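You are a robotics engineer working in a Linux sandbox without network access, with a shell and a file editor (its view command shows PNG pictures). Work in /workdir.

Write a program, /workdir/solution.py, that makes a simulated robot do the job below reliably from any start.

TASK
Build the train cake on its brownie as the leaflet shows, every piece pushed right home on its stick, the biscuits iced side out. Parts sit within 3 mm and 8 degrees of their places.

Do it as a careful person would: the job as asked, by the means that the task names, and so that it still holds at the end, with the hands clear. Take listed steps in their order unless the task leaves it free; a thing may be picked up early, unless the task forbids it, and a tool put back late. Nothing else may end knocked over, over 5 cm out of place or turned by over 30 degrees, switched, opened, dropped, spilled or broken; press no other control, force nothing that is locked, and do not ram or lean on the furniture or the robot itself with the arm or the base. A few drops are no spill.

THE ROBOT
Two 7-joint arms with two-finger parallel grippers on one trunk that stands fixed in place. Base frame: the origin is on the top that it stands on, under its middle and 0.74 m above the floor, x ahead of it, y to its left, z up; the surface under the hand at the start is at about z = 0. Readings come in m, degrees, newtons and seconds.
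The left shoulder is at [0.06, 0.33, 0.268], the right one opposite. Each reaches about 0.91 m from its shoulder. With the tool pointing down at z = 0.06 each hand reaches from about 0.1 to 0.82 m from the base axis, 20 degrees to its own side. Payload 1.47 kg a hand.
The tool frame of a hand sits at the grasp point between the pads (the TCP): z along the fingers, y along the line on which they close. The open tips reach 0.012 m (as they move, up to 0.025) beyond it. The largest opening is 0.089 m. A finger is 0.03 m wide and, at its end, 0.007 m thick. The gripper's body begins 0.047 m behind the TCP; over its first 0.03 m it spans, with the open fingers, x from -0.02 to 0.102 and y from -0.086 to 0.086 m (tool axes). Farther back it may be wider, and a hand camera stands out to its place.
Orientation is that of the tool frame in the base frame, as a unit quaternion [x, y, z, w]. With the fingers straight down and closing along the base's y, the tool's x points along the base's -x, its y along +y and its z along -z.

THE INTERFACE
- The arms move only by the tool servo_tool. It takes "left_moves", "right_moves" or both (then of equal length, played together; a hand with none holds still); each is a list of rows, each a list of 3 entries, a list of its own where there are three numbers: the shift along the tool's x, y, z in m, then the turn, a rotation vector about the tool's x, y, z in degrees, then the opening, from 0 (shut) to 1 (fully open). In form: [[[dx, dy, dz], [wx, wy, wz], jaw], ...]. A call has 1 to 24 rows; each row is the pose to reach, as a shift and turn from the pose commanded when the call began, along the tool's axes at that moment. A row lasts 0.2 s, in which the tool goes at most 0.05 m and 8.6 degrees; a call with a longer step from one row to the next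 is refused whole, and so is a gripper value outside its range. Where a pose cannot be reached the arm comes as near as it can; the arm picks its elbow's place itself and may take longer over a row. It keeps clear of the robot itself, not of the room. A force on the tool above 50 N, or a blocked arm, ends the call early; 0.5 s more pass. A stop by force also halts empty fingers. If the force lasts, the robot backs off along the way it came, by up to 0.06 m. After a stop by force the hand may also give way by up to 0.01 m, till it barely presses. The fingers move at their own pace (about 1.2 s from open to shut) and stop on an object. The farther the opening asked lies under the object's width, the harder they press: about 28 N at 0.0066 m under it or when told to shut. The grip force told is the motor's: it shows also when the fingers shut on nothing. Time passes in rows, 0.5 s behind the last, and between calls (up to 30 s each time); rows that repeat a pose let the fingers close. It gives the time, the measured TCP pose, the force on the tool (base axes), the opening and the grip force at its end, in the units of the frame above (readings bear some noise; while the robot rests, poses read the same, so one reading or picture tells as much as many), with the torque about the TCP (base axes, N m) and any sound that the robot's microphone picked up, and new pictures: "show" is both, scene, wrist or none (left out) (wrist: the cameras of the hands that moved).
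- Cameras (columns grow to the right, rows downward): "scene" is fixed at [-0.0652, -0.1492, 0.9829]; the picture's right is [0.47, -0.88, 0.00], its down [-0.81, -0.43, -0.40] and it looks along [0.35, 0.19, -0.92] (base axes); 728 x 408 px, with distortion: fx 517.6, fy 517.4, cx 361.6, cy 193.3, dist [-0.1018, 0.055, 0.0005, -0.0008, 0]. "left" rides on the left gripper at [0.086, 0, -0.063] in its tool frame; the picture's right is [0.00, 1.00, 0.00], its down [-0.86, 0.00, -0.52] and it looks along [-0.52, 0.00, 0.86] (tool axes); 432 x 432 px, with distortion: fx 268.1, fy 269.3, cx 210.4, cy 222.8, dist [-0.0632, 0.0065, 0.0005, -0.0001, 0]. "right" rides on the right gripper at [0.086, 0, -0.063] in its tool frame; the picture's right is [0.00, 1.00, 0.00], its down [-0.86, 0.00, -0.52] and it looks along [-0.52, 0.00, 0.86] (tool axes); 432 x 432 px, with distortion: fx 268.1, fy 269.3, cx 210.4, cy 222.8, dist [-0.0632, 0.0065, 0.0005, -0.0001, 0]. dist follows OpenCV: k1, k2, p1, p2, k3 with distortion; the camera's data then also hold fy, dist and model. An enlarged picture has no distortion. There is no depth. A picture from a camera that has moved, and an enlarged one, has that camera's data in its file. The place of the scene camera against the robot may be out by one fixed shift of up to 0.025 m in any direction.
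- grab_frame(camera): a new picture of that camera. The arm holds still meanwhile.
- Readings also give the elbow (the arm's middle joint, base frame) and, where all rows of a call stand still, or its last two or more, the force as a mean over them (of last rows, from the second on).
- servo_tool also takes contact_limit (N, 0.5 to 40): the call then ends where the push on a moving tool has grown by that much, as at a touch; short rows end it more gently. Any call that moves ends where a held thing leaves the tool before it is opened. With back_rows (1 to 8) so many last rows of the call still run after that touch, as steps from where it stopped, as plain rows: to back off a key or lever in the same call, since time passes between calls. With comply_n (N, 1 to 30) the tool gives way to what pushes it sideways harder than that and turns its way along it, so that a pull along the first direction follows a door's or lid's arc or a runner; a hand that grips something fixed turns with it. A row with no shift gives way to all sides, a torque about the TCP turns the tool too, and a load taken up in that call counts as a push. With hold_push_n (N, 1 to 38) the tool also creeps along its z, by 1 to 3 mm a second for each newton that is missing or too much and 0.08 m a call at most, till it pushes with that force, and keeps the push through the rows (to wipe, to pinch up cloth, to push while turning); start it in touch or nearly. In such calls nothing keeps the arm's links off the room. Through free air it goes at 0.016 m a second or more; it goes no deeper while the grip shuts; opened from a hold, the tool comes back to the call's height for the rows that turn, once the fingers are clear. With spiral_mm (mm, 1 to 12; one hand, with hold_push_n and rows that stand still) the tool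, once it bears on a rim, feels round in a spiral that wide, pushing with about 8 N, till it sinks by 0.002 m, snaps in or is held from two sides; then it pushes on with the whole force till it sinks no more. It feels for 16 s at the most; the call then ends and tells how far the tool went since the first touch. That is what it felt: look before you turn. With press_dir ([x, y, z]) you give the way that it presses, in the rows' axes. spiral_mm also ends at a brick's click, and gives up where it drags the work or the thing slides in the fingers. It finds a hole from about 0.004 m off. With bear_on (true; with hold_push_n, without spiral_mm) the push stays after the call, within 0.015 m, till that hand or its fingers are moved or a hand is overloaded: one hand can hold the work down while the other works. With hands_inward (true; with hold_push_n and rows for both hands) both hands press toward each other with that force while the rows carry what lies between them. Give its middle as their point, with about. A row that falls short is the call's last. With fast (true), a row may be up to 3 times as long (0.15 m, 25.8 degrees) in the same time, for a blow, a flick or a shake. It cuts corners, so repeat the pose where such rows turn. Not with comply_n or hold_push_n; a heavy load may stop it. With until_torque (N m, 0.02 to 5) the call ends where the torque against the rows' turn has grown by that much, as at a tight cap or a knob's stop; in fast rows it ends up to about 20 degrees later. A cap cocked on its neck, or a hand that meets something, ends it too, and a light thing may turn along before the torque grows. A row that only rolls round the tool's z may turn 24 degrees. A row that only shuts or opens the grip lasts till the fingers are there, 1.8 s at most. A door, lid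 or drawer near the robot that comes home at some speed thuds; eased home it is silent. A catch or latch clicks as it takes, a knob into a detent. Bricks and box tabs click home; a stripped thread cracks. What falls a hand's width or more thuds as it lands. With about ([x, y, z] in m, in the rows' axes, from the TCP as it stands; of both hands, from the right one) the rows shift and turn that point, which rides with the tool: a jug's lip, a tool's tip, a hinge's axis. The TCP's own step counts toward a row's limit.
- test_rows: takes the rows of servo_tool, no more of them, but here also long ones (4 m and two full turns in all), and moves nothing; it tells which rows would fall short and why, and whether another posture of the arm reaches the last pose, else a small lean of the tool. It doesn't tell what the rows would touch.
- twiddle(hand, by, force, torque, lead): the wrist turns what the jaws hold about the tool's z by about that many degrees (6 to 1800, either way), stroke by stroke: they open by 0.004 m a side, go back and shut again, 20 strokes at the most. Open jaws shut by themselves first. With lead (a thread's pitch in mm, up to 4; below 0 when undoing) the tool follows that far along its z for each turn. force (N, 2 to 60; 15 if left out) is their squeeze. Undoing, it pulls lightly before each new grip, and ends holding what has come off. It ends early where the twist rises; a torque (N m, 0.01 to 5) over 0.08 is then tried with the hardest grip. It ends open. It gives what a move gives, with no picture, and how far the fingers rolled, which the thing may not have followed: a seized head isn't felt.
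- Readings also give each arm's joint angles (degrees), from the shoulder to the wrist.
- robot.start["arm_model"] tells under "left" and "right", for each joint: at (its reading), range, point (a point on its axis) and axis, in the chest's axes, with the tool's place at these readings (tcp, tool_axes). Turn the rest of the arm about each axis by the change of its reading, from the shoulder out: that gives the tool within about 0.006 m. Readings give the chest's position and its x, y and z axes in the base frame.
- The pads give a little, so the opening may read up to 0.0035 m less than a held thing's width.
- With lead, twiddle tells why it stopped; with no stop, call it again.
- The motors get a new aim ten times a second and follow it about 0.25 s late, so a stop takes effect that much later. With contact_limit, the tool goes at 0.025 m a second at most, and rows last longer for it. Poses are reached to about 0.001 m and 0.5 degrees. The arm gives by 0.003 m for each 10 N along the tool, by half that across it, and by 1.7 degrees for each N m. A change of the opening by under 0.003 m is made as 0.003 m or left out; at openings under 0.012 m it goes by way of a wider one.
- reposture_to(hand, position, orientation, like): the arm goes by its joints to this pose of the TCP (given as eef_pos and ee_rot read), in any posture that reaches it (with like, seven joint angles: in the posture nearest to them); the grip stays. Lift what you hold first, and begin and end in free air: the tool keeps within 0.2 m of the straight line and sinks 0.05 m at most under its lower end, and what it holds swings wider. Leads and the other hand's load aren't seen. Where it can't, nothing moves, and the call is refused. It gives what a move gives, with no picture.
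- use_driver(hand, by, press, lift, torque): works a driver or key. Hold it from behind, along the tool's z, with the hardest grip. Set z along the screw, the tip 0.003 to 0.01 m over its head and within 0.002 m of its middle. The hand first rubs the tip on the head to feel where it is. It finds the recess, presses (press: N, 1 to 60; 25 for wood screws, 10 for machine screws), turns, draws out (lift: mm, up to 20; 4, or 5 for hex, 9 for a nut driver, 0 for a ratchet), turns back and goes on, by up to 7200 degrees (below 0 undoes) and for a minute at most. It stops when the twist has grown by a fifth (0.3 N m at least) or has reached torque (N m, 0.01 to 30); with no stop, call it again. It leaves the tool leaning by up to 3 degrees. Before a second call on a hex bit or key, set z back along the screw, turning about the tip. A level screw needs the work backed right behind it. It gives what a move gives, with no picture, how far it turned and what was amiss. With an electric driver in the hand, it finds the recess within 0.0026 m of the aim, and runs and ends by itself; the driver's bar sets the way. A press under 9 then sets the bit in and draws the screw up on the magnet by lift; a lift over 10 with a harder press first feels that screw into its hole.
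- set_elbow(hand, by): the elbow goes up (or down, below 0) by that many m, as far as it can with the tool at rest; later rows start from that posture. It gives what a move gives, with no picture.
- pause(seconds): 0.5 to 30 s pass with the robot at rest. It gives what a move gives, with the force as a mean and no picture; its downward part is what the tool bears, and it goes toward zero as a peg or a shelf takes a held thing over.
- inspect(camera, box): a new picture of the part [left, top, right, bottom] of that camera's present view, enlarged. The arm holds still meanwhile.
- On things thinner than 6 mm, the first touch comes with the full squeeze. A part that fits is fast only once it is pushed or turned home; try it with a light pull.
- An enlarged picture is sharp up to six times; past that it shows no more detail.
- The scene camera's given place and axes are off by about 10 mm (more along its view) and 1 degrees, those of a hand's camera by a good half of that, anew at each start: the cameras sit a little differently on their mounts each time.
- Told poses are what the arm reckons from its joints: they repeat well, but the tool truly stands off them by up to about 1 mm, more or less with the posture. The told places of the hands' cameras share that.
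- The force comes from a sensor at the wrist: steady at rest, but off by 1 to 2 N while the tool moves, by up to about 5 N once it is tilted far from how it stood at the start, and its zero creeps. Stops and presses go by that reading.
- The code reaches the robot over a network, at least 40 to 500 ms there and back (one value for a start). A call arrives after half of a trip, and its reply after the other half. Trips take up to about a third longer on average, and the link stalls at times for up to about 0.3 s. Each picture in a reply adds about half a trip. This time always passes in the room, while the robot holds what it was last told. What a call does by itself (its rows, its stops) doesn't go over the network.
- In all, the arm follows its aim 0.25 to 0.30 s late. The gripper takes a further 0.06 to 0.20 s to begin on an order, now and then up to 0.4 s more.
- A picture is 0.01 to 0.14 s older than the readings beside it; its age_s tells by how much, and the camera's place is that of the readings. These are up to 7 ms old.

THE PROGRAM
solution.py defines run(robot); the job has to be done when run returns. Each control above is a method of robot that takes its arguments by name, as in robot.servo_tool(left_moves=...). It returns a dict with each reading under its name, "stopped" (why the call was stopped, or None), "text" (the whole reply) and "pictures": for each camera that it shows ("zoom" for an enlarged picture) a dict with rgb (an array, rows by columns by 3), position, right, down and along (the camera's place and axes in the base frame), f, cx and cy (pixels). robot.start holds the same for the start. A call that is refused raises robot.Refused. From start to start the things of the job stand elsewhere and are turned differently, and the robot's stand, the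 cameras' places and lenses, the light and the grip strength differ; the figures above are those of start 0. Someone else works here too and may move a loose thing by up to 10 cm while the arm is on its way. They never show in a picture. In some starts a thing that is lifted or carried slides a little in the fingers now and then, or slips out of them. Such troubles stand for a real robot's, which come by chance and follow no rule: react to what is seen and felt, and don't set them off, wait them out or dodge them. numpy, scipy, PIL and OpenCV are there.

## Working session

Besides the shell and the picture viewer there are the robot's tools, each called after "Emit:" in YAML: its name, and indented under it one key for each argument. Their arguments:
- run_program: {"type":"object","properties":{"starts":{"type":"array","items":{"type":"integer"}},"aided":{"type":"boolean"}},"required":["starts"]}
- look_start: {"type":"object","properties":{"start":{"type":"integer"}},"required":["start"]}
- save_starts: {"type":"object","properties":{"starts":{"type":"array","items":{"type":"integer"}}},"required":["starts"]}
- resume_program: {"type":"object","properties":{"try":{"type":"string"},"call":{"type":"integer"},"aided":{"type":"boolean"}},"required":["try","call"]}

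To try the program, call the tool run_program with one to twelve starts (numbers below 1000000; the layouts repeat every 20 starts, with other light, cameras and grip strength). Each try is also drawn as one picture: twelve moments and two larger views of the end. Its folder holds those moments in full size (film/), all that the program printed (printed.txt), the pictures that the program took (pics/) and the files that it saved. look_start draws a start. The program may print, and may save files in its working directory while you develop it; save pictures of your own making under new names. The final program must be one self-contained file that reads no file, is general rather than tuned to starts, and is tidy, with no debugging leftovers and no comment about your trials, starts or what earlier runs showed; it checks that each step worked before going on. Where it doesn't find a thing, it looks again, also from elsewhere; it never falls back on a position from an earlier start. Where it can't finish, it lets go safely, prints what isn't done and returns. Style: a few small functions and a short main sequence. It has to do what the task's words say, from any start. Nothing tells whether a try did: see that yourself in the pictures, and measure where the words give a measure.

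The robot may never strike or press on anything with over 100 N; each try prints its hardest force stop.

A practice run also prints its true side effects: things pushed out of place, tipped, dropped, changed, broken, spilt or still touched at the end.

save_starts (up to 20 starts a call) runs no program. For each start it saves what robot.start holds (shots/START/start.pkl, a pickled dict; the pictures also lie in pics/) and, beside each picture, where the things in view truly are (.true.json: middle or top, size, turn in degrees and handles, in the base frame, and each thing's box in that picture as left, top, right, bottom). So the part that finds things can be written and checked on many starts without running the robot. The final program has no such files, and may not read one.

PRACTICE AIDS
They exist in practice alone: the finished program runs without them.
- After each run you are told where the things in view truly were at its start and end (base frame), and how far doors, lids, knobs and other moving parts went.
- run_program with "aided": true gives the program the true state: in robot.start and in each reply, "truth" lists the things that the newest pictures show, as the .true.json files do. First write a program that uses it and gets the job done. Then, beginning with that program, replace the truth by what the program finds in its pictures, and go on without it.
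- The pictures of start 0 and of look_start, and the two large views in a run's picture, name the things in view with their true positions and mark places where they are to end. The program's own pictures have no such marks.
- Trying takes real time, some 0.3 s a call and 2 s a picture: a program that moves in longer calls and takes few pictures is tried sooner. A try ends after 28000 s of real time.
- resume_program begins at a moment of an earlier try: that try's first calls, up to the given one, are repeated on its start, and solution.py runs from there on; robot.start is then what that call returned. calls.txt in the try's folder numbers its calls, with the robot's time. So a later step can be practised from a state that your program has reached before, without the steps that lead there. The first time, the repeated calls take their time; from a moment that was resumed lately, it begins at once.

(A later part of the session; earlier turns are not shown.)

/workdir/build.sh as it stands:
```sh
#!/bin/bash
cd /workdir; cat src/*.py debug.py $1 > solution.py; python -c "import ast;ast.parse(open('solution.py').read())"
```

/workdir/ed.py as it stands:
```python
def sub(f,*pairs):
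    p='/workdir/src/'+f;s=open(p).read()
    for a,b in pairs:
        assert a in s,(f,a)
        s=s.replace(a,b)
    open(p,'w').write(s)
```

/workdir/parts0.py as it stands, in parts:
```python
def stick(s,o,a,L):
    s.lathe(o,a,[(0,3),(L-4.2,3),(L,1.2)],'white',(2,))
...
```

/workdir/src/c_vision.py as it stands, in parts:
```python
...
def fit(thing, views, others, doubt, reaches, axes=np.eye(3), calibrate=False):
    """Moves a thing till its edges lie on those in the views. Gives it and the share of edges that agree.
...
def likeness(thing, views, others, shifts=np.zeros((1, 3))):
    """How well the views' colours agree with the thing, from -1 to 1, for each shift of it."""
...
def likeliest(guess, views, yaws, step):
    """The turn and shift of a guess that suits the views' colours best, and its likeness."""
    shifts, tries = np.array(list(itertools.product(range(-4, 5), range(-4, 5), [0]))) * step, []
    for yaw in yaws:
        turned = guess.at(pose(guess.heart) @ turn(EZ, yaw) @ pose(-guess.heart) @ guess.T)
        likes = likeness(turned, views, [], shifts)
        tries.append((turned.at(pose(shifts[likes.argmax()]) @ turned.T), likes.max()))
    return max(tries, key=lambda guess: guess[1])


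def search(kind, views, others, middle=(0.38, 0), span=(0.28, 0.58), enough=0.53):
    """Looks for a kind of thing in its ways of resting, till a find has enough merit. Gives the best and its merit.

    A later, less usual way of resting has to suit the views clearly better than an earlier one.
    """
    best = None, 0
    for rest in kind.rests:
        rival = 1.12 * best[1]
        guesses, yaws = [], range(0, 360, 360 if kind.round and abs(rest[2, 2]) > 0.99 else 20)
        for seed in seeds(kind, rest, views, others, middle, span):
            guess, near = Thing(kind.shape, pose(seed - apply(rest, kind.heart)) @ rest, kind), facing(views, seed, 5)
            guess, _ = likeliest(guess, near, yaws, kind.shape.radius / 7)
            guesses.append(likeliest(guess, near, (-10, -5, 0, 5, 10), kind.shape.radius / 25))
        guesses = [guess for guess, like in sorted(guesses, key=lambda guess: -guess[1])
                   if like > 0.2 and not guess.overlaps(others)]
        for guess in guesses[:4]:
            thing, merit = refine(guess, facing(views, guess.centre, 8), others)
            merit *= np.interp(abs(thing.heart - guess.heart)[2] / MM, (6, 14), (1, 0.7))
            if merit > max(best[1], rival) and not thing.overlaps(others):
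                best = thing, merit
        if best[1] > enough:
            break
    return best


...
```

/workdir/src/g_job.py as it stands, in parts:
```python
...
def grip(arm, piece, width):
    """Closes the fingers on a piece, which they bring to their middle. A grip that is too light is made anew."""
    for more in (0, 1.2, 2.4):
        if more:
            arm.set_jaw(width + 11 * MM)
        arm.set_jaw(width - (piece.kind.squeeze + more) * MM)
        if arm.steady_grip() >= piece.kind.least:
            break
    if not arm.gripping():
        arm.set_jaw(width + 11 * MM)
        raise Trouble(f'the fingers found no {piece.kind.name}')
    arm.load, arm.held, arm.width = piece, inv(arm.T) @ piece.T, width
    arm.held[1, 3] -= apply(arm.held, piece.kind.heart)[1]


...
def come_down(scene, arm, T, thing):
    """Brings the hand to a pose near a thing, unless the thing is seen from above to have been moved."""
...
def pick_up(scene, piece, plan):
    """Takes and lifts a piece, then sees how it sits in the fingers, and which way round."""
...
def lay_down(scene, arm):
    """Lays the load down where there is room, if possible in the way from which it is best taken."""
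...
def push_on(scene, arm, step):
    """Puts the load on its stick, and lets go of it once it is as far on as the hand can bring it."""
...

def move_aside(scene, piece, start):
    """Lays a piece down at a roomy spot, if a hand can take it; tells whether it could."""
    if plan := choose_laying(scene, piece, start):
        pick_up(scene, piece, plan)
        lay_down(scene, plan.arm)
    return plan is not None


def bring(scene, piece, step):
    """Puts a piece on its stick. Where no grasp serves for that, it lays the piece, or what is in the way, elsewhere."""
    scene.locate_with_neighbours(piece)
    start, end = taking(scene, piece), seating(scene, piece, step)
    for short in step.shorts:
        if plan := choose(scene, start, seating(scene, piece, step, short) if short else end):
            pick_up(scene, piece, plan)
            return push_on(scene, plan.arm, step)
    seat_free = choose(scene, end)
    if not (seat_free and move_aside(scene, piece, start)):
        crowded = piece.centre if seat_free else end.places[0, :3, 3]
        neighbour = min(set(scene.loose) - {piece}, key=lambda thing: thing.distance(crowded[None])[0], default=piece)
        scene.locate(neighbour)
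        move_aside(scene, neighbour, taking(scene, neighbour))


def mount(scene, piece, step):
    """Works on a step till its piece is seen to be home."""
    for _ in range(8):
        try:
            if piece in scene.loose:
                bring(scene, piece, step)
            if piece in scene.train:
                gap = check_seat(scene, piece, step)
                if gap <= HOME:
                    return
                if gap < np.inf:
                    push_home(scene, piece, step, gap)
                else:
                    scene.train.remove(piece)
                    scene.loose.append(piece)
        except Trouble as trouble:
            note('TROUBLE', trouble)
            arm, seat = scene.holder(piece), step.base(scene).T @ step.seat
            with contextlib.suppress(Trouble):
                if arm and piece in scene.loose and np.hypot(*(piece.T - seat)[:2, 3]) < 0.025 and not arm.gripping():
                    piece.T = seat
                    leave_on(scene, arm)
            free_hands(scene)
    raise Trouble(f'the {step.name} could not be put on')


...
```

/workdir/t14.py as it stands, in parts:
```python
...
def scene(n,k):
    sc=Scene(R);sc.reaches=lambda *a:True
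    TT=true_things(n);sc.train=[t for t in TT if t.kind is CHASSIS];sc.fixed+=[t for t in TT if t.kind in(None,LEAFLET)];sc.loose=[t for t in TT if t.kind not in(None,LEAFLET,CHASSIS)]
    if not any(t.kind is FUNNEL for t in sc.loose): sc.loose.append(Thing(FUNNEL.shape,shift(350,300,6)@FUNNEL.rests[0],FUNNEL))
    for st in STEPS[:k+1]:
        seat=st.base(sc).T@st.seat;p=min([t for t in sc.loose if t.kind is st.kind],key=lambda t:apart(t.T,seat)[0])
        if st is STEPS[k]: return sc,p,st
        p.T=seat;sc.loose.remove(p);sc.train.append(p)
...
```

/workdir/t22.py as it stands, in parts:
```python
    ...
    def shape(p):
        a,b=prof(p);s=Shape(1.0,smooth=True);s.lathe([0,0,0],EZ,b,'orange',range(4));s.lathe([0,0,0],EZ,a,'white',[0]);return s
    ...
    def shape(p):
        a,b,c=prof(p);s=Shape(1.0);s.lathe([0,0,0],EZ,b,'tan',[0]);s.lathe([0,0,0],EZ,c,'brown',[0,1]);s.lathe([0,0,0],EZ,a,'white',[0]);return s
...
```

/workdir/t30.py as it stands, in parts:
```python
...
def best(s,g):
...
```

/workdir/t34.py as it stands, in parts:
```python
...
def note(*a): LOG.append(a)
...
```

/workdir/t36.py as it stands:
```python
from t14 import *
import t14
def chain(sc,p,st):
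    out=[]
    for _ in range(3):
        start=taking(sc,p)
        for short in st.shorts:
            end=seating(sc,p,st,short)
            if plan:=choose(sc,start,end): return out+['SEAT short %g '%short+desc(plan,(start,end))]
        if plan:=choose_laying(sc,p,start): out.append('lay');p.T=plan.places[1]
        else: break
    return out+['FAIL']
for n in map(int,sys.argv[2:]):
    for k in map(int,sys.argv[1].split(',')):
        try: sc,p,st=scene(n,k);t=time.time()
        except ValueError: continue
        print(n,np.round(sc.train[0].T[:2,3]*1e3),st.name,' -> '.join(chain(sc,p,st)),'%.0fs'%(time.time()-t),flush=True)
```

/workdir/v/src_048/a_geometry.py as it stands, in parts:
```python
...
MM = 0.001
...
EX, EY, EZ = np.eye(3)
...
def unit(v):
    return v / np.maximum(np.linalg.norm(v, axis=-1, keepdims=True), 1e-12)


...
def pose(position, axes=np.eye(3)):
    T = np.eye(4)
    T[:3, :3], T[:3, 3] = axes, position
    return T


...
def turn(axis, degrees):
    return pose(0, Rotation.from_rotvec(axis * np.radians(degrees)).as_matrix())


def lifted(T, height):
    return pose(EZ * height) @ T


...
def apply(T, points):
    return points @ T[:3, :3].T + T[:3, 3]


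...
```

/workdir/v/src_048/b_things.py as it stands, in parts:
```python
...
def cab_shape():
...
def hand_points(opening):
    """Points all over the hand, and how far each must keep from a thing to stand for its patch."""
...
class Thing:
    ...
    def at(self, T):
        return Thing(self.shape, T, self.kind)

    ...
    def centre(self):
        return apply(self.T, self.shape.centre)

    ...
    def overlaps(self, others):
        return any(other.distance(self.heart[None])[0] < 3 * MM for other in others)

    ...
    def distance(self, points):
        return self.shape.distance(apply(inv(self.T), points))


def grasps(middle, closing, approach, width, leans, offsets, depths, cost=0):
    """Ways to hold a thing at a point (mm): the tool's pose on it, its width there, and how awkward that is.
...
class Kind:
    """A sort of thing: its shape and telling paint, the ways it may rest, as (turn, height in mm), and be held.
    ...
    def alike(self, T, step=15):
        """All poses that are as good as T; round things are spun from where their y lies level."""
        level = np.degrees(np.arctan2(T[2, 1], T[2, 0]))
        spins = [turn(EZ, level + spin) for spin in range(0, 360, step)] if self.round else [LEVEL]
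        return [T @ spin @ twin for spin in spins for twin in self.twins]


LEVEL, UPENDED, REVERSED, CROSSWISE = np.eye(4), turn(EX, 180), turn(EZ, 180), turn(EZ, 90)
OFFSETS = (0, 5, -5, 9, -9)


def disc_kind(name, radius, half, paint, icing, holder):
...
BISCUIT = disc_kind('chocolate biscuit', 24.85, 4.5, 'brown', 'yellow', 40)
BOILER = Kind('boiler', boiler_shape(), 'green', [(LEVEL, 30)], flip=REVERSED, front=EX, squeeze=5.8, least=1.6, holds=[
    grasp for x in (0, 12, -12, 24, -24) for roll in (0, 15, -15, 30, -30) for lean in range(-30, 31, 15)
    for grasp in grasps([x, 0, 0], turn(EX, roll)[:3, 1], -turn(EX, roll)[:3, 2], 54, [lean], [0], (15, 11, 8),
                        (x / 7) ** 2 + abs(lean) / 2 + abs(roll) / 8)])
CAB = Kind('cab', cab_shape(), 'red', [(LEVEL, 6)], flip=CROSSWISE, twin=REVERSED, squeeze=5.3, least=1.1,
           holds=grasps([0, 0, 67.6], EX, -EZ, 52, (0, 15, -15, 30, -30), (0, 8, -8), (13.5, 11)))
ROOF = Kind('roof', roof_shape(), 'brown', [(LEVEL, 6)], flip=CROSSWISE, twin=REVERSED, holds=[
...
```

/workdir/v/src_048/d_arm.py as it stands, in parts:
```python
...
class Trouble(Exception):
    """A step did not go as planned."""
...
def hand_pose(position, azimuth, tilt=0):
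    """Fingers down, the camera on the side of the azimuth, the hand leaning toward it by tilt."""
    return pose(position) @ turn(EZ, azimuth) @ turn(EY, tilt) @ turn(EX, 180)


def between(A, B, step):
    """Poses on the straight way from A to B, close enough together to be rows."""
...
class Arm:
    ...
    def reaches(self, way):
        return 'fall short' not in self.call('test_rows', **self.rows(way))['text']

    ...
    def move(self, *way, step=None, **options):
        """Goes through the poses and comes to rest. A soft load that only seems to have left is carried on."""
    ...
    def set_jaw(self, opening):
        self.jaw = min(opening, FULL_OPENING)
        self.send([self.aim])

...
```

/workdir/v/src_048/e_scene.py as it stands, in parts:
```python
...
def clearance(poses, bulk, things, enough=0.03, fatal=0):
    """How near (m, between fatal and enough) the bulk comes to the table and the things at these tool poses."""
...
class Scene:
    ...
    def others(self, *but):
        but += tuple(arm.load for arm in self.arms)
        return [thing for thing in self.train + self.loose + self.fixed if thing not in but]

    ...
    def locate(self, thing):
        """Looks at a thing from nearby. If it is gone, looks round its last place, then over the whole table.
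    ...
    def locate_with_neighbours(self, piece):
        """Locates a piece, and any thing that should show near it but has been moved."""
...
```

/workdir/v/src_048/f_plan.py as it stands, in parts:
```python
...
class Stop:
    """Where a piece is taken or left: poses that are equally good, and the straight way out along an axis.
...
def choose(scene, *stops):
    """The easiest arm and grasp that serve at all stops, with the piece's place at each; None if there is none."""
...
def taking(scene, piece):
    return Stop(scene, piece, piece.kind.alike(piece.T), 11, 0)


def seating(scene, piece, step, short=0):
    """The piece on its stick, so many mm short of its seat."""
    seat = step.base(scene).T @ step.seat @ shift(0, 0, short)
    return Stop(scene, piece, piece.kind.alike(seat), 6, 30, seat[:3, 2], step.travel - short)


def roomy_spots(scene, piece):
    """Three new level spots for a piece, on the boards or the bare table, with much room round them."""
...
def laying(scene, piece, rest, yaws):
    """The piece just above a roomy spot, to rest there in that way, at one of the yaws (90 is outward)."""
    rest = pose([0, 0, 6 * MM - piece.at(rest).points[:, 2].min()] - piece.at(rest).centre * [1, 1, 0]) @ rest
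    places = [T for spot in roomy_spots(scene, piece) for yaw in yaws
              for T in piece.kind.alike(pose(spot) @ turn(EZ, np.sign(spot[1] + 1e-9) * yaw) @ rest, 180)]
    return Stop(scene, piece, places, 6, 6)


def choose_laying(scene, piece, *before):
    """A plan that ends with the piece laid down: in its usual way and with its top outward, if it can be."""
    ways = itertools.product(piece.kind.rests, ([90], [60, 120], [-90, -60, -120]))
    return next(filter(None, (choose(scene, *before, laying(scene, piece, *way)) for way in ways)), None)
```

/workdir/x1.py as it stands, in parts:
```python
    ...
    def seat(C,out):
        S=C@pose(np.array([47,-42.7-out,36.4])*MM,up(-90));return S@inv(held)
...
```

```bash
cd /workdir && export OMP_NUM_THREADS=1 OPENBLAS_NUM_THREADS=1
cat > /tmp/e1.py <<'E'
from ed import sub
sub('b_things.py',
("squeeze=5.8, least=1.6, holds=[","squeeze=6.8, least=1.9, holds=["),
("54, [lean], [0], (15, 11, 8),","54, [lean], [0], (20, 15, 11, 8),"),
("""CAB = Kind('cab', cab_shape(), 'red', [(LEVEL, 6)], flip=CROSSWISE, twin=REVERSED, squeeze=5.3, least=1.1,
           holds=grasps([0, 0, 67.6], EX, -EZ, 52, (0, 15, -15, 30, -30), (0, 8, -8), (13.5, 11)))""",
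"""CAB = Kind('cab', cab_shape(), 'red', [(LEVEL, 6), (turn(EY, 90), 31), (UPENDED, 73)],
           grasps([0, 0, 67.6], EX, -EZ, 52, (0, 15, -15, 30, -30), (0, 8, -8), (22, 19, 13.5, 11))
           + grasps([0, 0, 34], EX, -EZ, 52, range(-180, 180, 15), [0], (10, 5), TURNING)
           + grasps([0, 0, 34], EY, -EZ, 56.5, range(-180, 180, 15), [0], (10, 5), TURNING),
           flip=CROSSWISE, twin=REVERSED, squeeze=6.5, least=1.8)"""),
("OFFSETS = (0, 5, -5, 9, -9)\n","OFFSETS = (0, 5, -5, 9, -9)\nTURNING = 100  # the cost of a grasp that serves only to set a fallen piece up again\n"),
)
sub('f_plan.py',
("""    return Stop(scene, piece, piece.kind.alike(seat), 6, 30, seat[:3, 2], step.travel - short)
""","""    stop = Stop(scene, piece, piece.kind.alike(seat), 6, 30, seat[:3, 2], step.travel - short)
    stop.crowds[[grasp.cost >= TURNING for grasp in stop.grasps]] = np.inf
    return stop
"""),
("""    return next(filter(None, (choose(scene, *before, laying(scene, piece, *way)) for way in ways)), None)
""","""    return next(filter(None, (choose(scene, *before, laying(scene, piece, *way)) for way in ways)), None)


def pushes(scene, piece):
    \"\"\"Level shifts that a piece is free to make, those toward a roomy spot first.\"\"\"
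    points, spots = piece.points[::3] + 3 * MM * EZ, roomy_spots(scene, piece) - piece.centre
    shifts = [turn(EZ, angle)[:3, 0] * 45 * MM for angle in range(0, 360, 15)]
    free = [push for push in shifts
            if clearance(between(LEVEL, pose(push), 0.008), (points, 0 * points[:, 0]), scene.others(piece)) > 0]
    return sorted(free, key=lambda push: np.linalg.norm(spots - push, axis=1).min())


def choose_push(scene, piece):
    \"\"\"An arm, its way with the fingers shut, from above down behind a piece and on, and the piece's shift; or None.\"\"\"
    shut, points = hand_points(0), piece.points
    for push in pushes(scene, piece):
        ahead, options = unit(push), []
        for arm, azimuth, tilt, aside in itertools.product(scene.arms, range(0, 360, 90), (0, 25, -25), (0, 7, -7)):
            T = hand_pose(0, np.degrees(np.arctan2(ahead[1], ahead[0])) + azimuth, tilt)
            hand = apply(T, shut[0])
            tips = hand[hand[:, 2] < hand[:, 2].min() + np.ptp(points[:, 2])]
            T = pose(piece.heart - tips.mean(0) + np.cross(EZ, ahead) * aside * MM) @ T
            tips += T[:3, 3]
            T = pose(ahead * ((points @ ahead).min() - (tips @ ahead).max() - 5 * MM)) @ T
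            T = lifted(T, points[:, 2].min() + 4 * MM - tips[:, 2].min())
            options.append((arm.strain(T) + abs(aside), arm, [lifted(T, 0.1), T, pose(push + ahead * 5 * MM) @ T]))
        for strain, arm, way in sorted(options, key=lambda option: option[0]):
            down, along = between(*way[:2], 0.02), between(*way[1:], 0.01)
            if (strain < np.inf and clearance(down, shut, scene.others()) > 0
                    and clearance(along, shut, scene.others(piece)) > 0 and scene.reaches(arm, *way)):
                return arm, way, push
    return None
"""))
sub('g_job.py',
("for more in (0, 1.2, 2.4):","for more in (0, 0.9):"),
('''def move_aside(scene, piece, start):
    """Lays a piece down at a roomy spot, if a hand can take it; tells whether it could."""
    if plan := choose_laying(scene, piece, start):
        pick_up(scene, piece, plan)
        lay_down(scene, plan.arm)
    return plan is not None
''','''def move_aside(scene, piece):
    """Lays a piece down at a roomy spot, if a hand can take it; tells whether it could."""
    if plan := choose_laying(scene, piece, taking(scene, piece)):
        pick_up(scene, piece, plan)
        lay_down(scene, plan.arm)
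    return plan is not None


def nudge(scene, piece):
    """Pushes a piece into the open with the shut fingers, if they get behind it; tells whether they do."""
    if plan := choose_push(scene, piece):
        arm, (above, behind, end), push = plan
        note('  nudge', arm.side, behind, push * 1e3)
        arm.set_jaw(0)
        come_down(scene, arm, above, piece)
        with contextlib.suppress(Trouble):
            arm.move(behind, end, step=0.005, contact_limit=4)
            piece.T = pose(push) @ piece.T
        arm.move(pose(-0.1 * push) @ arm.aim, lifted(arm.aim, 0.1), step=0.01)
    return plan is not None


def make_way(scene, piece, seat):
    """Frees a piece that no grasp brings to its seat: shifts the piece itself, or what lies next to it or to the seat."""
    crowded = piece.centre[None] if choose(scene, seat) else seat.places[:1, :3, 3]
    near = sorted(set(scene.loose) - {piece}, key=lambda thing: thing.distance(crowded)[0])[:1]
    things = [thing for thing in [piece] + near if thing.distance(crowded)[0] < piece.shape.radius + 0.05]
    for shift_it, thing in itertools.product((move_aside, nudge), things):
        if thing is not piece:
            scene.locate(thing)
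        if shift_it(scene, thing):
            return
    raise Trouble(f'the {piece.kind.name} is out of reach')
'''),
('''    """Puts a piece on its stick. Where no grasp serves for that, it lays the piece, or what is in the way, elsewhere."""
    scene.locate_with_neighbours(piece)
    start, end = taking(scene, piece), seating(scene, piece, step)
    for short in step.shorts:
        if plan := choose(scene, start, seating(scene, piece, step, short) if short else end):
            pick_up(scene, piece, plan)
            return push_on(scene, plan.arm, step)
    seat_free = choose(scene, end)
    if not (seat_free and move_aside(scene, piece, start)):
        crowded = piece.centre if seat_free else end.places[0, :3, 3]
        neighbour = min(set(scene.loose) - {piece}, key=lambda thing: thing.distance(crowded[None])[0], default=piece)
        scene.locate(neighbour)
        move_aside(scene, neighbour, taking(scene, neighbour))
''','''    """Puts a piece on its stick or, where no grasp serves for that, makes way for the next try."""
    scene.locate_with_neighbours(piece)
    start = taking(scene, piece)
    for short in sorted(step.shorts, reverse=piece.kind is CAB):  # a deep hold on the cab ends above the boiler
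        if plan := choose(scene, start, seating(scene, piece, step, short)):
            pick_up(scene, piece, plan)
            return push_on(scene, plan.arm, step)
    make_way(scene, piece, seating(scene, piece, step))
'''),
("    for _ in range(8):\n        try:\n            if piece in scene.loose:","    for _ in range(12):\n        try:\n            if piece in scene.loose:"),
)
sub('c_vision.py',
('''    """The turn and shift of a guess that suits the views' colours best, and its likeness."""''',
'''    """A guess at each yaw, shifted to where it suits the views' colours best, with its likeness; the best first."""'''),
("    return max(tries, key=lambda guess: guess[1])\n",'''    return sorted(tries, key=lambda guess: -guess[1])


def sharpest(guesses, views, others):
    """Of several rough guesses at one thing, the one whose edges suit the views best."""
    guesses = [likeliest(guess, views, [0], guess.shape.radius / 25)[0][0] for guess in guesses]
    return max(guesses, key=lambda guess: fit(guess, views, others, (8, 8, 3, 4, 4, 15), (5, 4, 2.5, 1.2))[1])
'''),
('''            guess, _ = likeliest(guess, near, yaws, kind.shape.radius / 7)
            guesses.append(likeliest(guess, near, (-10, -5, 0, 5, 10), kind.shape.radius / 25))
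        guesses = [guess for guess, like in sorted(guesses, key=lambda guess: -guess[1])
                   if like > 0.2 and not guess.overlaps(others)]
        for guess in guesses[:4]:
''','''            guess, *turned = [guess for guess, _ in likeliest(guess, near, yaws, kind.shape.radius / 7)[:7]]
            guess, like = likeliest(guess, near, (-10, -5, 0, 5, 10), kind.shape.radius / 25)[0]
            if like > 0.2 and not guess.overlaps(others):
                guesses.append((like, [guess] + turned, near))
        for _, turned, near in sorted(guesses, key=lambda guess: -guess[0])[:4]:
            guess = sharpest(turned, near, others)
'''))
E
PYTHONPATH=. python /tmp/e1.py && time python t18.py 048_start71 048_start70 048_start67; cat t14.py
```

```text
048_start71 85s boile 0.71; cab 0.65; large 0.59; b 0.48; large 0.56; b 0.47; roof 0.71; funne 0.68; choco 0.62; small 0.56; small 0.55; gumdr 0.63; ring  0.56; ring  0.51
left 0.7434866516564812 [-0.87  1.88  1.39]
right 0.8069886269985166 [-5.32 -7.96  0.98]
048_start70 79s boile 0.75; cab 0.65; large 0.64; b 0.48; large 0.61; b 0.51; roof 0.73; funne 0.67; choco 0.66; small 0.61; small 0.59; gumdr 0.67; ring  0.55; ring  0.52
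left 0.8168242906918866 [-6.9  -0.58 -9.4 ]
right 0.7372131147540983 [-3.   -2.74  1.08]
048_start67 112s boile 0.66; cab 0.54; large 0.54; b 0.48; large 0.54; b 0.40; roof 0.58; funne 0.35 OFF26; choco 0.58; small 0.59; small 0.52; gumdr 0.52 OFF14; ring  0.48; ring  0.44
"""planner chains from every rest: t14.py LAYOUT STEPINDEX [rests]"""
from dev import *
class R:
    start=pickle.load(open('/workdir/shots/0/start.pkl','rb'))
def scene(n,k):
    sc=Scene(R);sc.reaches=lambda *a:True
    TT=true_things(n);sc.train=[t for t in TT if t.kind is CHASSIS];sc.fixed+=[t for t in TT if t.kind in(None,LEAFLET)];sc.loose=[t for t in TT if t.kind not in(None,LEAFLET,CHASSIS)]
    if not any(t.kind is FUNNEL for t in sc.loose): sc.loose.append(Thing(FUNNEL.shape,shift(350,300,6)@FUNNEL.rests[0],FUNNEL))
    for st in STEPS[:k+1]:
        seat=st.base(sc).T@st.seat;p=min([t for t in sc.loose if t.kind is st.kind],key=lambda t:apart(t.T,seat)[0])
        if st is STEPS[k]: return sc,p,st
        p.T=seat;sc.loose.remove(p);sc.train.append(p)
def desc(plan,stops):
    g=plan.grasp;out=plan.arm.side[0]+' g%s c%.1f'%(np.round(inv(g.T)[[0,2],3]*1e3).astype(int),g.cost)
    for s,pl in zip(stops,plan.places):
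        T=pl@g.T;gi=[i for i,x in enumerate(s.grasps) if x is g][0];pi=np.argmin(abs(s.places-pl).sum((1,2)))
        out+=' (az %.0f lean %.0f s%.1f c%.1f)'%(np.degrees(np.arctan2(T[1,0],T[0,0])),np.degrees(np.arccos(min(1,-T[2,2]))),plan.arm.strain(T),s.crowds[gi,pi])
    return out
def chain(sc,p,st):
    out=[]
    for _ in range(3):
        start=taking(sc,p)
        for short in st.shorts:
            end=seating(sc,p,st,short)
            if plan:=choose(sc,start,end): return out+['SEAT short %g '%short+desc(plan,(start,end))]
        for (i,rest),yaws in itertools.product(enumerate(p.kind.rests),((90,-90),(60,120,-60,-120))):
            end=laying(sc,p,rest,yaws)
            if plan:=choose(sc,start,end): out.append('lay%d '%i+desc(plan,(start,end)));p.T=plan.places[1];break
        else: break
    return out+['FAIL']
if __name__=='__main__':
    n,k=int(sys.argv[1]),int(sys.argv[2])
    for i in (map(int,sys.argv[3:]) if len(sys.argv)>3 else range(len(STEPS[k].kind.rests))):
        for yaw in (20,130):
            sc,p,st=scene(n,k);t=time.time()
            if i>=0:
                rest=p.kind.rests[i];rest=pose([0,0,-p.at(rest).points[:,2].min()]-p.at(rest).centre*[1,1,0])@rest
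                p.T=pose(roomy_spots(sc,p)[0])@turn(EZ,yaw)@rest
            elif yaw>20: continue
            print(n,st.name,'rest',i,'yaw',yaw,' -> '.join(chain(sc,p,st)),'%.0fs'%(time.time()-t),flush=True)
real	4m41.946s
user	4m27.426s
sys	0m1.379s
```

```bash
cd /workdir && export OMP_NUM_THREADS=1 OPENBLAS_NUM_THREADS=1 && grep "found" runs/048_start67/log.txt | cut -c1-80 | head -12; sed -i 's/for short in st.shorts:/for short in sorted(st.shorts,reverse=p.kind is CAB):/' t36.py t14.py; (python t36.py 6 0 1 2 3 4 5 6 7 8 9 10 11 12 13 14 15 16 17 18 19 > /tmp/a.txt &  python t36.py 8 0 1 2 3 4 5 6 7 8 9 10 11 12 13 14 15 16 17 18 19 > /tmp/b.txt; wait); cat /tmp/a.txt /tmp/b.txt | cut -c1-150
```

```text
 131 found boiler 0.59 @[388.9 265.1 33.2]
 145 found cab 0.49 @[311.3 -186.7 42.2]
 185 found large wheel 0.55 @[233.3 320.0 44.3]
 305 found large wheel 0.53 @[246.0 -181.6 42.4]
 342 found roof 0.58 @[309.9 -73.0 18.8]
 406 found funnel 0.46 @[470.2 452.0 30.0]
 429 found chocolate biscuit 0.54 @[320.6 -263.0 37.9]
 468 found small wheel 0.57 @[229.4 235.3 37.3]
 506 found small wheel 0.52 @[245.9 -97.3 38.6]
 514 found gumdrop 0.46 @[422.2 -225.4 41.2]
 524 found ring sweet 0.49 @[236.8 399.7 36.7]
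 643 found ring sweet 0.45 @[247.3 -262.4 37.0]
0 [253.  19.] boiler SEAT short 0 l g[0 6] c0.7 (az -100 lean 0 s0.4 c0.6) (az -179 lean 0 s0.8 c0.0) 0s
1 [313. -66.] boiler SEAT short 0 l g[0 6] c0.7 (az 60 lean 0 s0.4 c0.0) (az -180 lean 0 s1.1 c0.0) 0s
2 [304. -28.] boiler SEAT short 0 l g[0 6] c0.7 (az -7 lean 0 s0.2 c0.0) (az -178 lean 0 s1.0 c0.0) 0s
3 [235.  28.] boiler SEAT short 0 r g[0 6] c0.7 (az 177 lean 0 s1.5 c0.0) (az 6 lean 0 s0.2 c0.0) 0s
5 [321.  -4.] boiler SEAT short 0 l g[0 6] c0.7 (az -76 lean 0 s0.0 c0.6) (az 179 lean 0 s1.3 c0.0) 0s
6 [253.  21.] boiler SEAT short 0 r g[0 6] c0.7 (az 115 lean 0 s1.0 c0.0) (az -178 lean 0 s0.9 c0.0) 0s
7 [318.  64.] boiler SEAT short 0 l g[0 6] c0.7 (az -112 lean 0 s0.4 c0.0) (az 179 lean 0 s1.5 c0.0) 0s
9 [260.  14.] boiler SEAT short 0 l g[0 6] c0.7 (az -69 lean 0 s0.1 c0.0) (az 174 lean 0 s1.1 c0.0) 0s
10 [320. -87.] boiler SEAT short 0 l g[0 6] c0.7 (az -19 lean 0 s0.1 c0.0) (az 178 lean 0 s1.2 c0.0) 0s
11 [250.  64.] boiler SEAT short 0 r g[0 6] c0.7 (az 157 lean 0 s2.5 c0.0) (az 179 lean 0 s0.8 c0.0) 0s
13 [262.  24.] boiler SEAT short 0 l g[0 1] c0.0 (az 1 lean 0 s0.0 c0.0) (az 178 lean 0 s1.0 c0.4) 0s
14 [270.  25.] boiler SEAT short 0 l g[0 6] c0.7 (az -6 lean 0 s0.1 c0.3) (az -180 lean 0 s1.0 c0.0) 0s
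15 [255.  93.] boiler SEAT short 0 l g[12 13] c5.0 (az 2 lean 0 s0.0 c0.3) (az 2 lean 0 s0.1 c2.2) 0s
18 [ 335. -120.] boiler SEAT short 0 r g[0 6] c0.7 (az 161 lean 0 s1.1 c0.0) (az -176 lean 0 s2.4 c0.0) 0s
19 [325.  26.] boiler SEAT short 0 l g[0 6] c0.7 (az 54 lean 0 s0.1 c0.0) (az 178 lean 0 s1.5 c0.0) 0s
0 [253.  19.] cab SEAT short 10 r g[ 0 67] c0.0 (az 125 lean 0 s0.2 c0.0) (az 91 lean 0 s0.3 c0.4) 0s
1 [313. -66.] cab SEAT short 10 r g[ 0 67] c0.0 (az 61 lean 0 s0.0 c0.0) (az 90 lean 0 s0.2 c0.4) 0s
2 [304. -28.] cab SEAT short 10 r g[ 0 67] c0.0 (az 100 lean 0 s0.1 c0.0) (az 92 lean 0 s0.3 c0.4) 0s
3 [235.  28.] cab SEAT short 10 r g[ 0 67] c0.0 (az 77 lean 0 s0.1 c0.0) (az 96 lean 0 s0.1 c0.4) 0s
5 [321.  -4.] cab SEAT short 10 r g[ 0 67] c0.0 (az 116 lean 0 s0.2 c0.0) (az 89 lean 0 s0.3 c0.4) 0s
6 [253.  21.] cab SEAT short 10 r g[ 0 67] c0.0 (az -18 lean 0 s0.1 c0.0) (az 92 lean 0 s0.3 c0.4) 0s
7 [318.  64.] cab SEAT short 10 r g[ 0 67] c0.0 (az -59 lean 0 s0.2 c0.0) (az 89 lean 0 s0.5 c0.4) 0s
9 [260.  14.] cab SEAT short 10 r g[ 0 67] c0.0 (az 77 lean 0 s0.0 c0.0) (az 84 lean 0 s0.3 c0.4) 0s
10 [320. -87.] cab SEAT short 10 r g[ 0 67] c0.0 (az 42 lean 0 s0.1 c0.0) (az 88 lean 0 s0.2 c0.4) 0s
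11 [250.  64.] cab SEAT short 10 r g[ 0 67] c0.0 (az 74 lean 0 s0.1 c0.0) (az 89 lean 0 s0.4 c0.4) 0s
13 [262.  24.] cab SEAT short 10 r g[ 0 67] c0.0 (az 81 lean 0 s0.0 c0.0) (az 88 lean 0 s0.3 c0.4) 0s
14 [270.  25.] cab SEAT short 10 r g[ 0 67] c0.0 (az 92 lean 0 s0.1 c0.0) (az 90 lean 0 s0.3 c0.4) 0s
15 [255.  93.] cab SEAT short 10 l g[ 0 67] c0.0 (az -54 lean 0 s0.3 c0.0) (az -88 lean 0 s0.1 c0.4) 0s
18 [ 335. -120.] cab SEAT short 10 r g[ 0 67] c0.0 (az -89 lean 0 s0.2 c0.0) (az 94 lean 0 s0.2 c0.4) 0s
19 [325.  26.] cab SEAT short 10 r g[ 0 67] c0.0 (az 93 lean 0 s0.1 c0.0) (az 88 lean 0 s0.4 c0.4) 0s
```

```bash
cd /workdir && export OMP_NUM_THREADS=1 OPENBLAS_NUM_THREADS=1 && sed -i 's/(20, 15, 11, 8)/(19, 15, 11, 8)/' src/b_things.py && (python t36.py 6 0 1 2 3 5 6 7 9 10 11 > /tmp/a.txt &  python t14.py 7 8 1 2 > /tmp/b.txt; wait); cat /tmp/a.txt /tmp/b.txt | cut -c1-330; grep -A12 "===== dome" runs/048_start75/log.txt | cut -c1-170; grep "board\|found\|leaflet" runs/048_start75/log.txt | head -20
```

```text
0 [253.  19.] boiler SEAT short 0 l g[0 6] c0.7 (az -100 lean 0 s0.4 c0.6) (az -179 lean 0 s0.8 c0.0) 0s
1 [313. -66.] boiler SEAT short 0 l g[0 2] c0.0 (az 60 lean 0 s0.4 c0.2) (az -180 lean 0 s1.1 c0.2) 0s
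2 [304. -28.] boiler SEAT short 0 l g[0 2] c0.0 (az -7 lean 0 s0.2 c0.2) (az -178 lean 0 s1.0 c0.2) 0s
3 [235.  28.] boiler SEAT short 0 r g[0 2] c0.0 (az 177 lean 0 s1.5 c0.2) (az 6 lean 0 s0.2 c0.2) 0s
5 [321.  -4.] boiler SEAT short 0 l g[0 6] c0.7 (az -76 lean 0 s0.0 c0.6) (az 179 lean 0 s1.3 c0.0) 0s
6 [253.  21.] boiler SEAT short 0 r g[0 2] c0.0 (az 115 lean 0 s1.0 c0.2) (az -178 lean 0 s0.9 c0.2) 0s
7 [318.  64.] boiler SEAT short 0 l g[0 2] c0.0 (az -112 lean 0 s0.4 c0.2) (az 179 lean 0 s1.5 c0.2) 0s
9 [260.  14.] boiler SEAT short 0 l g[0 2] c0.0 (az -69 lean 0 s0.1 c0.2) (az 174 lean 0 s1.1 c0.2) 0s
10 [320. -87.] boiler SEAT short 0 l g[0 2] c0.0 (az -19 lean 0 s0.1 c0.2) (az 178 lean 0 s1.2 c0.2) 0s
11 [250.  64.] boiler SEAT short 0 r g[0 2] c0.0 (az 157 lean 0 s2.5 c0.2) (az 179 lean 0 s0.8 c0.2) 0s
7 cab rest 1 yaw 20 lay0 r g[-29  28] c100.0 (az 20 lean 30 s1.8 c0.0) (az -90 lean 60 s6.8 c0.2) -> SEAT short 10 r g[ 0 67] c0.0 (az 0 lean 0 s0.1 c0.0) (az 89 lean 0 s0.5 c0.4) 0s
7 cab rest 1 yaw 130 lay0 r g[24 40] c100.7 (az -50 lean 45 s3.8 c0.0) (az -90 lean 45 s3.3 c1.0) -> SEAT short 10 r g[ 0 67] c0.0 (az -0 lean 0 s0.0 c0.0) (az 89 lean 0 s0.5 c0.4) 1s
7 cab rest 2 yaw 20 lay1 r g[-17 -18] c100.0 (az 20 lean 30 s1.8 c0.0) (az 90 lean 60 s7.1 c0.0) -> lay0 r g[24 40] c100.7 (az -90 lean 45 s4.0 c0.0) (az -90 lean 45 s3.4 c1.0) -> SEAT short 10 r g[ 0 67] c0.0 (az -0 lean 0 s0.0 c0.0) (az 89 lean 0 s0.5 c0.4) 1s
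7 cab rest 2 yaw 130 lay1 r g[29 -6] c100.0 (az -50 lean 60 s6.5 c0.2) (az -90 lean 30 s1.5 c0.0) -> lay0 r g[-29  28] c100.0 (az 90 lean 30 s1.5 c0.0) (az -90 lean 60 s6.7 c0.0) -> SEAT short 10 r g[ 0 67] c0.0 (az 0 lean 0 s0.0 c0.0) (az 89 lean 0 s0.5 c0.4) 1s
1440 ===== dome 804.80 875.40
1451       flips 0.66 0.54 0.94
1451   recheck gumdrop 0.66 @[271.8 -194.2 27.6] d<[1.7 0.6 0.6] [3.7 -6.2 -0.2]>
1451   confirm brownie 0.64 @[257.2 92.7 69.4] d<[0.5 -1.1 0.6] [0.2 0.1 -0.1]>
1451   confirm gumdrop 0.40 @[271.6 -195.5 27.8] d<[-0.3 -1.3 0.3] [0.4 -0.8 -0.0]>
1457 plan right 6.10 grasp 2.70 strain [0.8 1.3] crowd [0.0 1.3] checks 854 <[272.0 -194.4 58.1] az 113 lean 22 to 113> <[258.4 93.9 136.8] az 173 lean 22 to 173>
1464   confirm gumdrop 0.92 @[271.9 -194.8 27.2] d<[0.1 -0.6 -0.4] [-0.2 0.2 -0.0]>
1467   confirm gumdrop 0.03 @[272.6 -193.4 27.2] d<[0.8 0.8 -0.3] [-0.2 0.2 0.0]>
     (d084)
1467 TROUBLE the gumdrop has been moved
1481   recheck gumdrop 0.00 @[271.4 -193.6 27.5] d<[-0.4 0.6 -0.1] [-0.1 -0.0 0.0]>
1497       flips 0.59 0.56 -0.27
1497   search gumdrop 0.56 @[375.6 -210.0 19.5]
  93 leaflet 0.55 @[454.1 -29.1 43.8]
  99 found boiler 0.69 @[285.8 311.9 31.7]
 111 found cab 0.63 @[278.4 -52.3 41.7]
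 146 found large wheel 0.64 @[206.2 -171.6 44.0]
 152 board 0.42 @[286.4 -165.7 16.0]
 194 found large wheel 0.58 @[194.2 315.9 44.1]
 201 board 0.49 @[274.3 315.8 16.0]
 246 found roof 0.67 @[381.6 -183.4 19.4]
 274 found funnel 0.66 @[280.6 379.9 18.5]
 316 found chocolate biscuit 0.62 @[287.3 -245.0 40.4]
 359 found small wheel 0.59 @[200.0 -86.9 38.0]
 400 found small wheel 0.58 @[194.2 230.7 37.7]
 433 found gumdrop 0.69 @[270.2 -194.8 27.0]
 459 found ring sweet 0.57 @[193.9 396.1 36.0]
 515 found ring sweet 0.53 @[211.8 -251.4 34.4]
```

```bash
cd /workdir && export OMP_NUM_THREADS=1 OPENBLAS_NUM_THREADS=1 && grep -A60 "===== dome" runs/048_start75/log.txt | grep "recheck\|search\|no plan\|plan" | cut -c1-150 | head -12; cat > t44.py <<'E'
from t14 import *
for yaw in range(0,360,45):
    sc,p,st=scene(15,10)
    b=min([t for t in sc.fixed if t.kind is None and len(t.shape.boxes)>3],key=lambda t:t.T[1,3])
    blk=apply(b.T,np.array([75,-85,0])*MM)
    rest=p.kind.rests[0]
    for d in np.arange(10,60,1.):
        p.T=pose(blk+b.T[:3,1]*d*MM)@turn(EZ,yaw)@pose([0,0,.008-p.at(rest).points[:,2].min()]-p.at(rest).heart*[1,1,0])@rest
        if b.distance(p.points+EZ*MM).min()>0: break
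    t=time.time();pl=choose_laying(sc,p,taking(sc,p));t1=time.time()
    r=choose_push(sc,p)
    print(yaw,d,np.round(p.heart*1e3),'lay',pl is not None,'%.0fs'%(t1-t),'push',r and (r[0].side,np.round(r[1][1][:3,3]*1e3),np.round(r[1][1][:3,0],1),np.round(r[2]*1e3)),'%.0fs'%(time.time()-t1),flush=True)
E
python t44.py
```

```text
1451   recheck gumdrop 0.66 @[271.8 -194.2 27.6] d<[1.7 0.6 0.6] [3.7 -6.2 -0.2]>
1457 plan right 6.10 grasp 2.70 strain [0.8 1.3] crowd [0.0 1.3] checks 854 <[272.0 -194.4 58.1] az 113 lean 22 to 113> <[258.4 93.9 136.8] az 173 lea
1481   recheck gumdrop 0.00 @[271.4 -193.6 27.5] d<[-0.4 0.6 -0.1] [-0.1 -0.0 0.0]>
1497   search gumdrop 0.56 @[375.6 -210.0 19.5]
1511   recheck gumdrop 0.73 @[364.3 -207.0 19.3] d<[-11.5 3.0 -0.3] [-2.1 1.3 96.5]>
1513 no plan 2 529
1515 no plan 2 532
1516 no plan 2 388
1529 plan left 5.04 grasp 2.50 strain [1.1] crowd [1.4] checks 1006 <[254.1 93.3 136.7] az -172 lean 22 to -172>
1531 no plan 2 892
1532 no plan 2 127
1532 no plan 2 135
0 28.0 [ 366. -218.   20.] lay False 4s push ('right', array([ 316., -224.,   37.]), array([1. , 0.3, 0. ]), array([43., 12.,  0.])) 0s
45 34.0 [ 365. -212.   20.] lay False 4s push ('right', array([ 319., -230.,   37.]), array([0.9, 0.5, 0. ]), array([39., 22.,  0.])) 0s
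90 47.0 [ 364. -199.   20.] lay True 0s push ('right', array([ 332., -207.,   37.]), array([1. , 0.3, 0. ]), array([43., 12.,  0.])) 0s
135 38.0 [ 365. -208.   20.] lay False 4s push ('right', array([ 335., -216.,   37.]), array([1. , 0.3, 0. ]), array([43., 12.,  0.])) 0s
180 29.0 [ 366. -217.   20.] lay False 4s push ('right', array([ 335., -218.,   37.]), array([1. , 0.3, 0. ]), array([43., 12.,  0.])) 0s
225 28.0 [ 366. -218.   20.] lay False 4s push ('right', array([ 334., -219.,   37.]), array([1. , 0.3, 0. ]), array([43., 12.,  0.])) 0s
270 27.0 [ 366. -219.   20.] lay True 0s push ('right', array([ 397., -212.,   37.]), array([ 1., -0.,  0.]), array([-45.,   0.,   0.])) 3s
315 28.0 [ 366. -218.   20.] lay False 4s push ('right', array([ 329., -220.,   37.]), array([1. , 0.3, 0. ]), array([43., 12.,  0.])) 0s
```

```bash
cd /workdir && ./build.sh && cp -r src v/src_050
```

```text
(no output)
```

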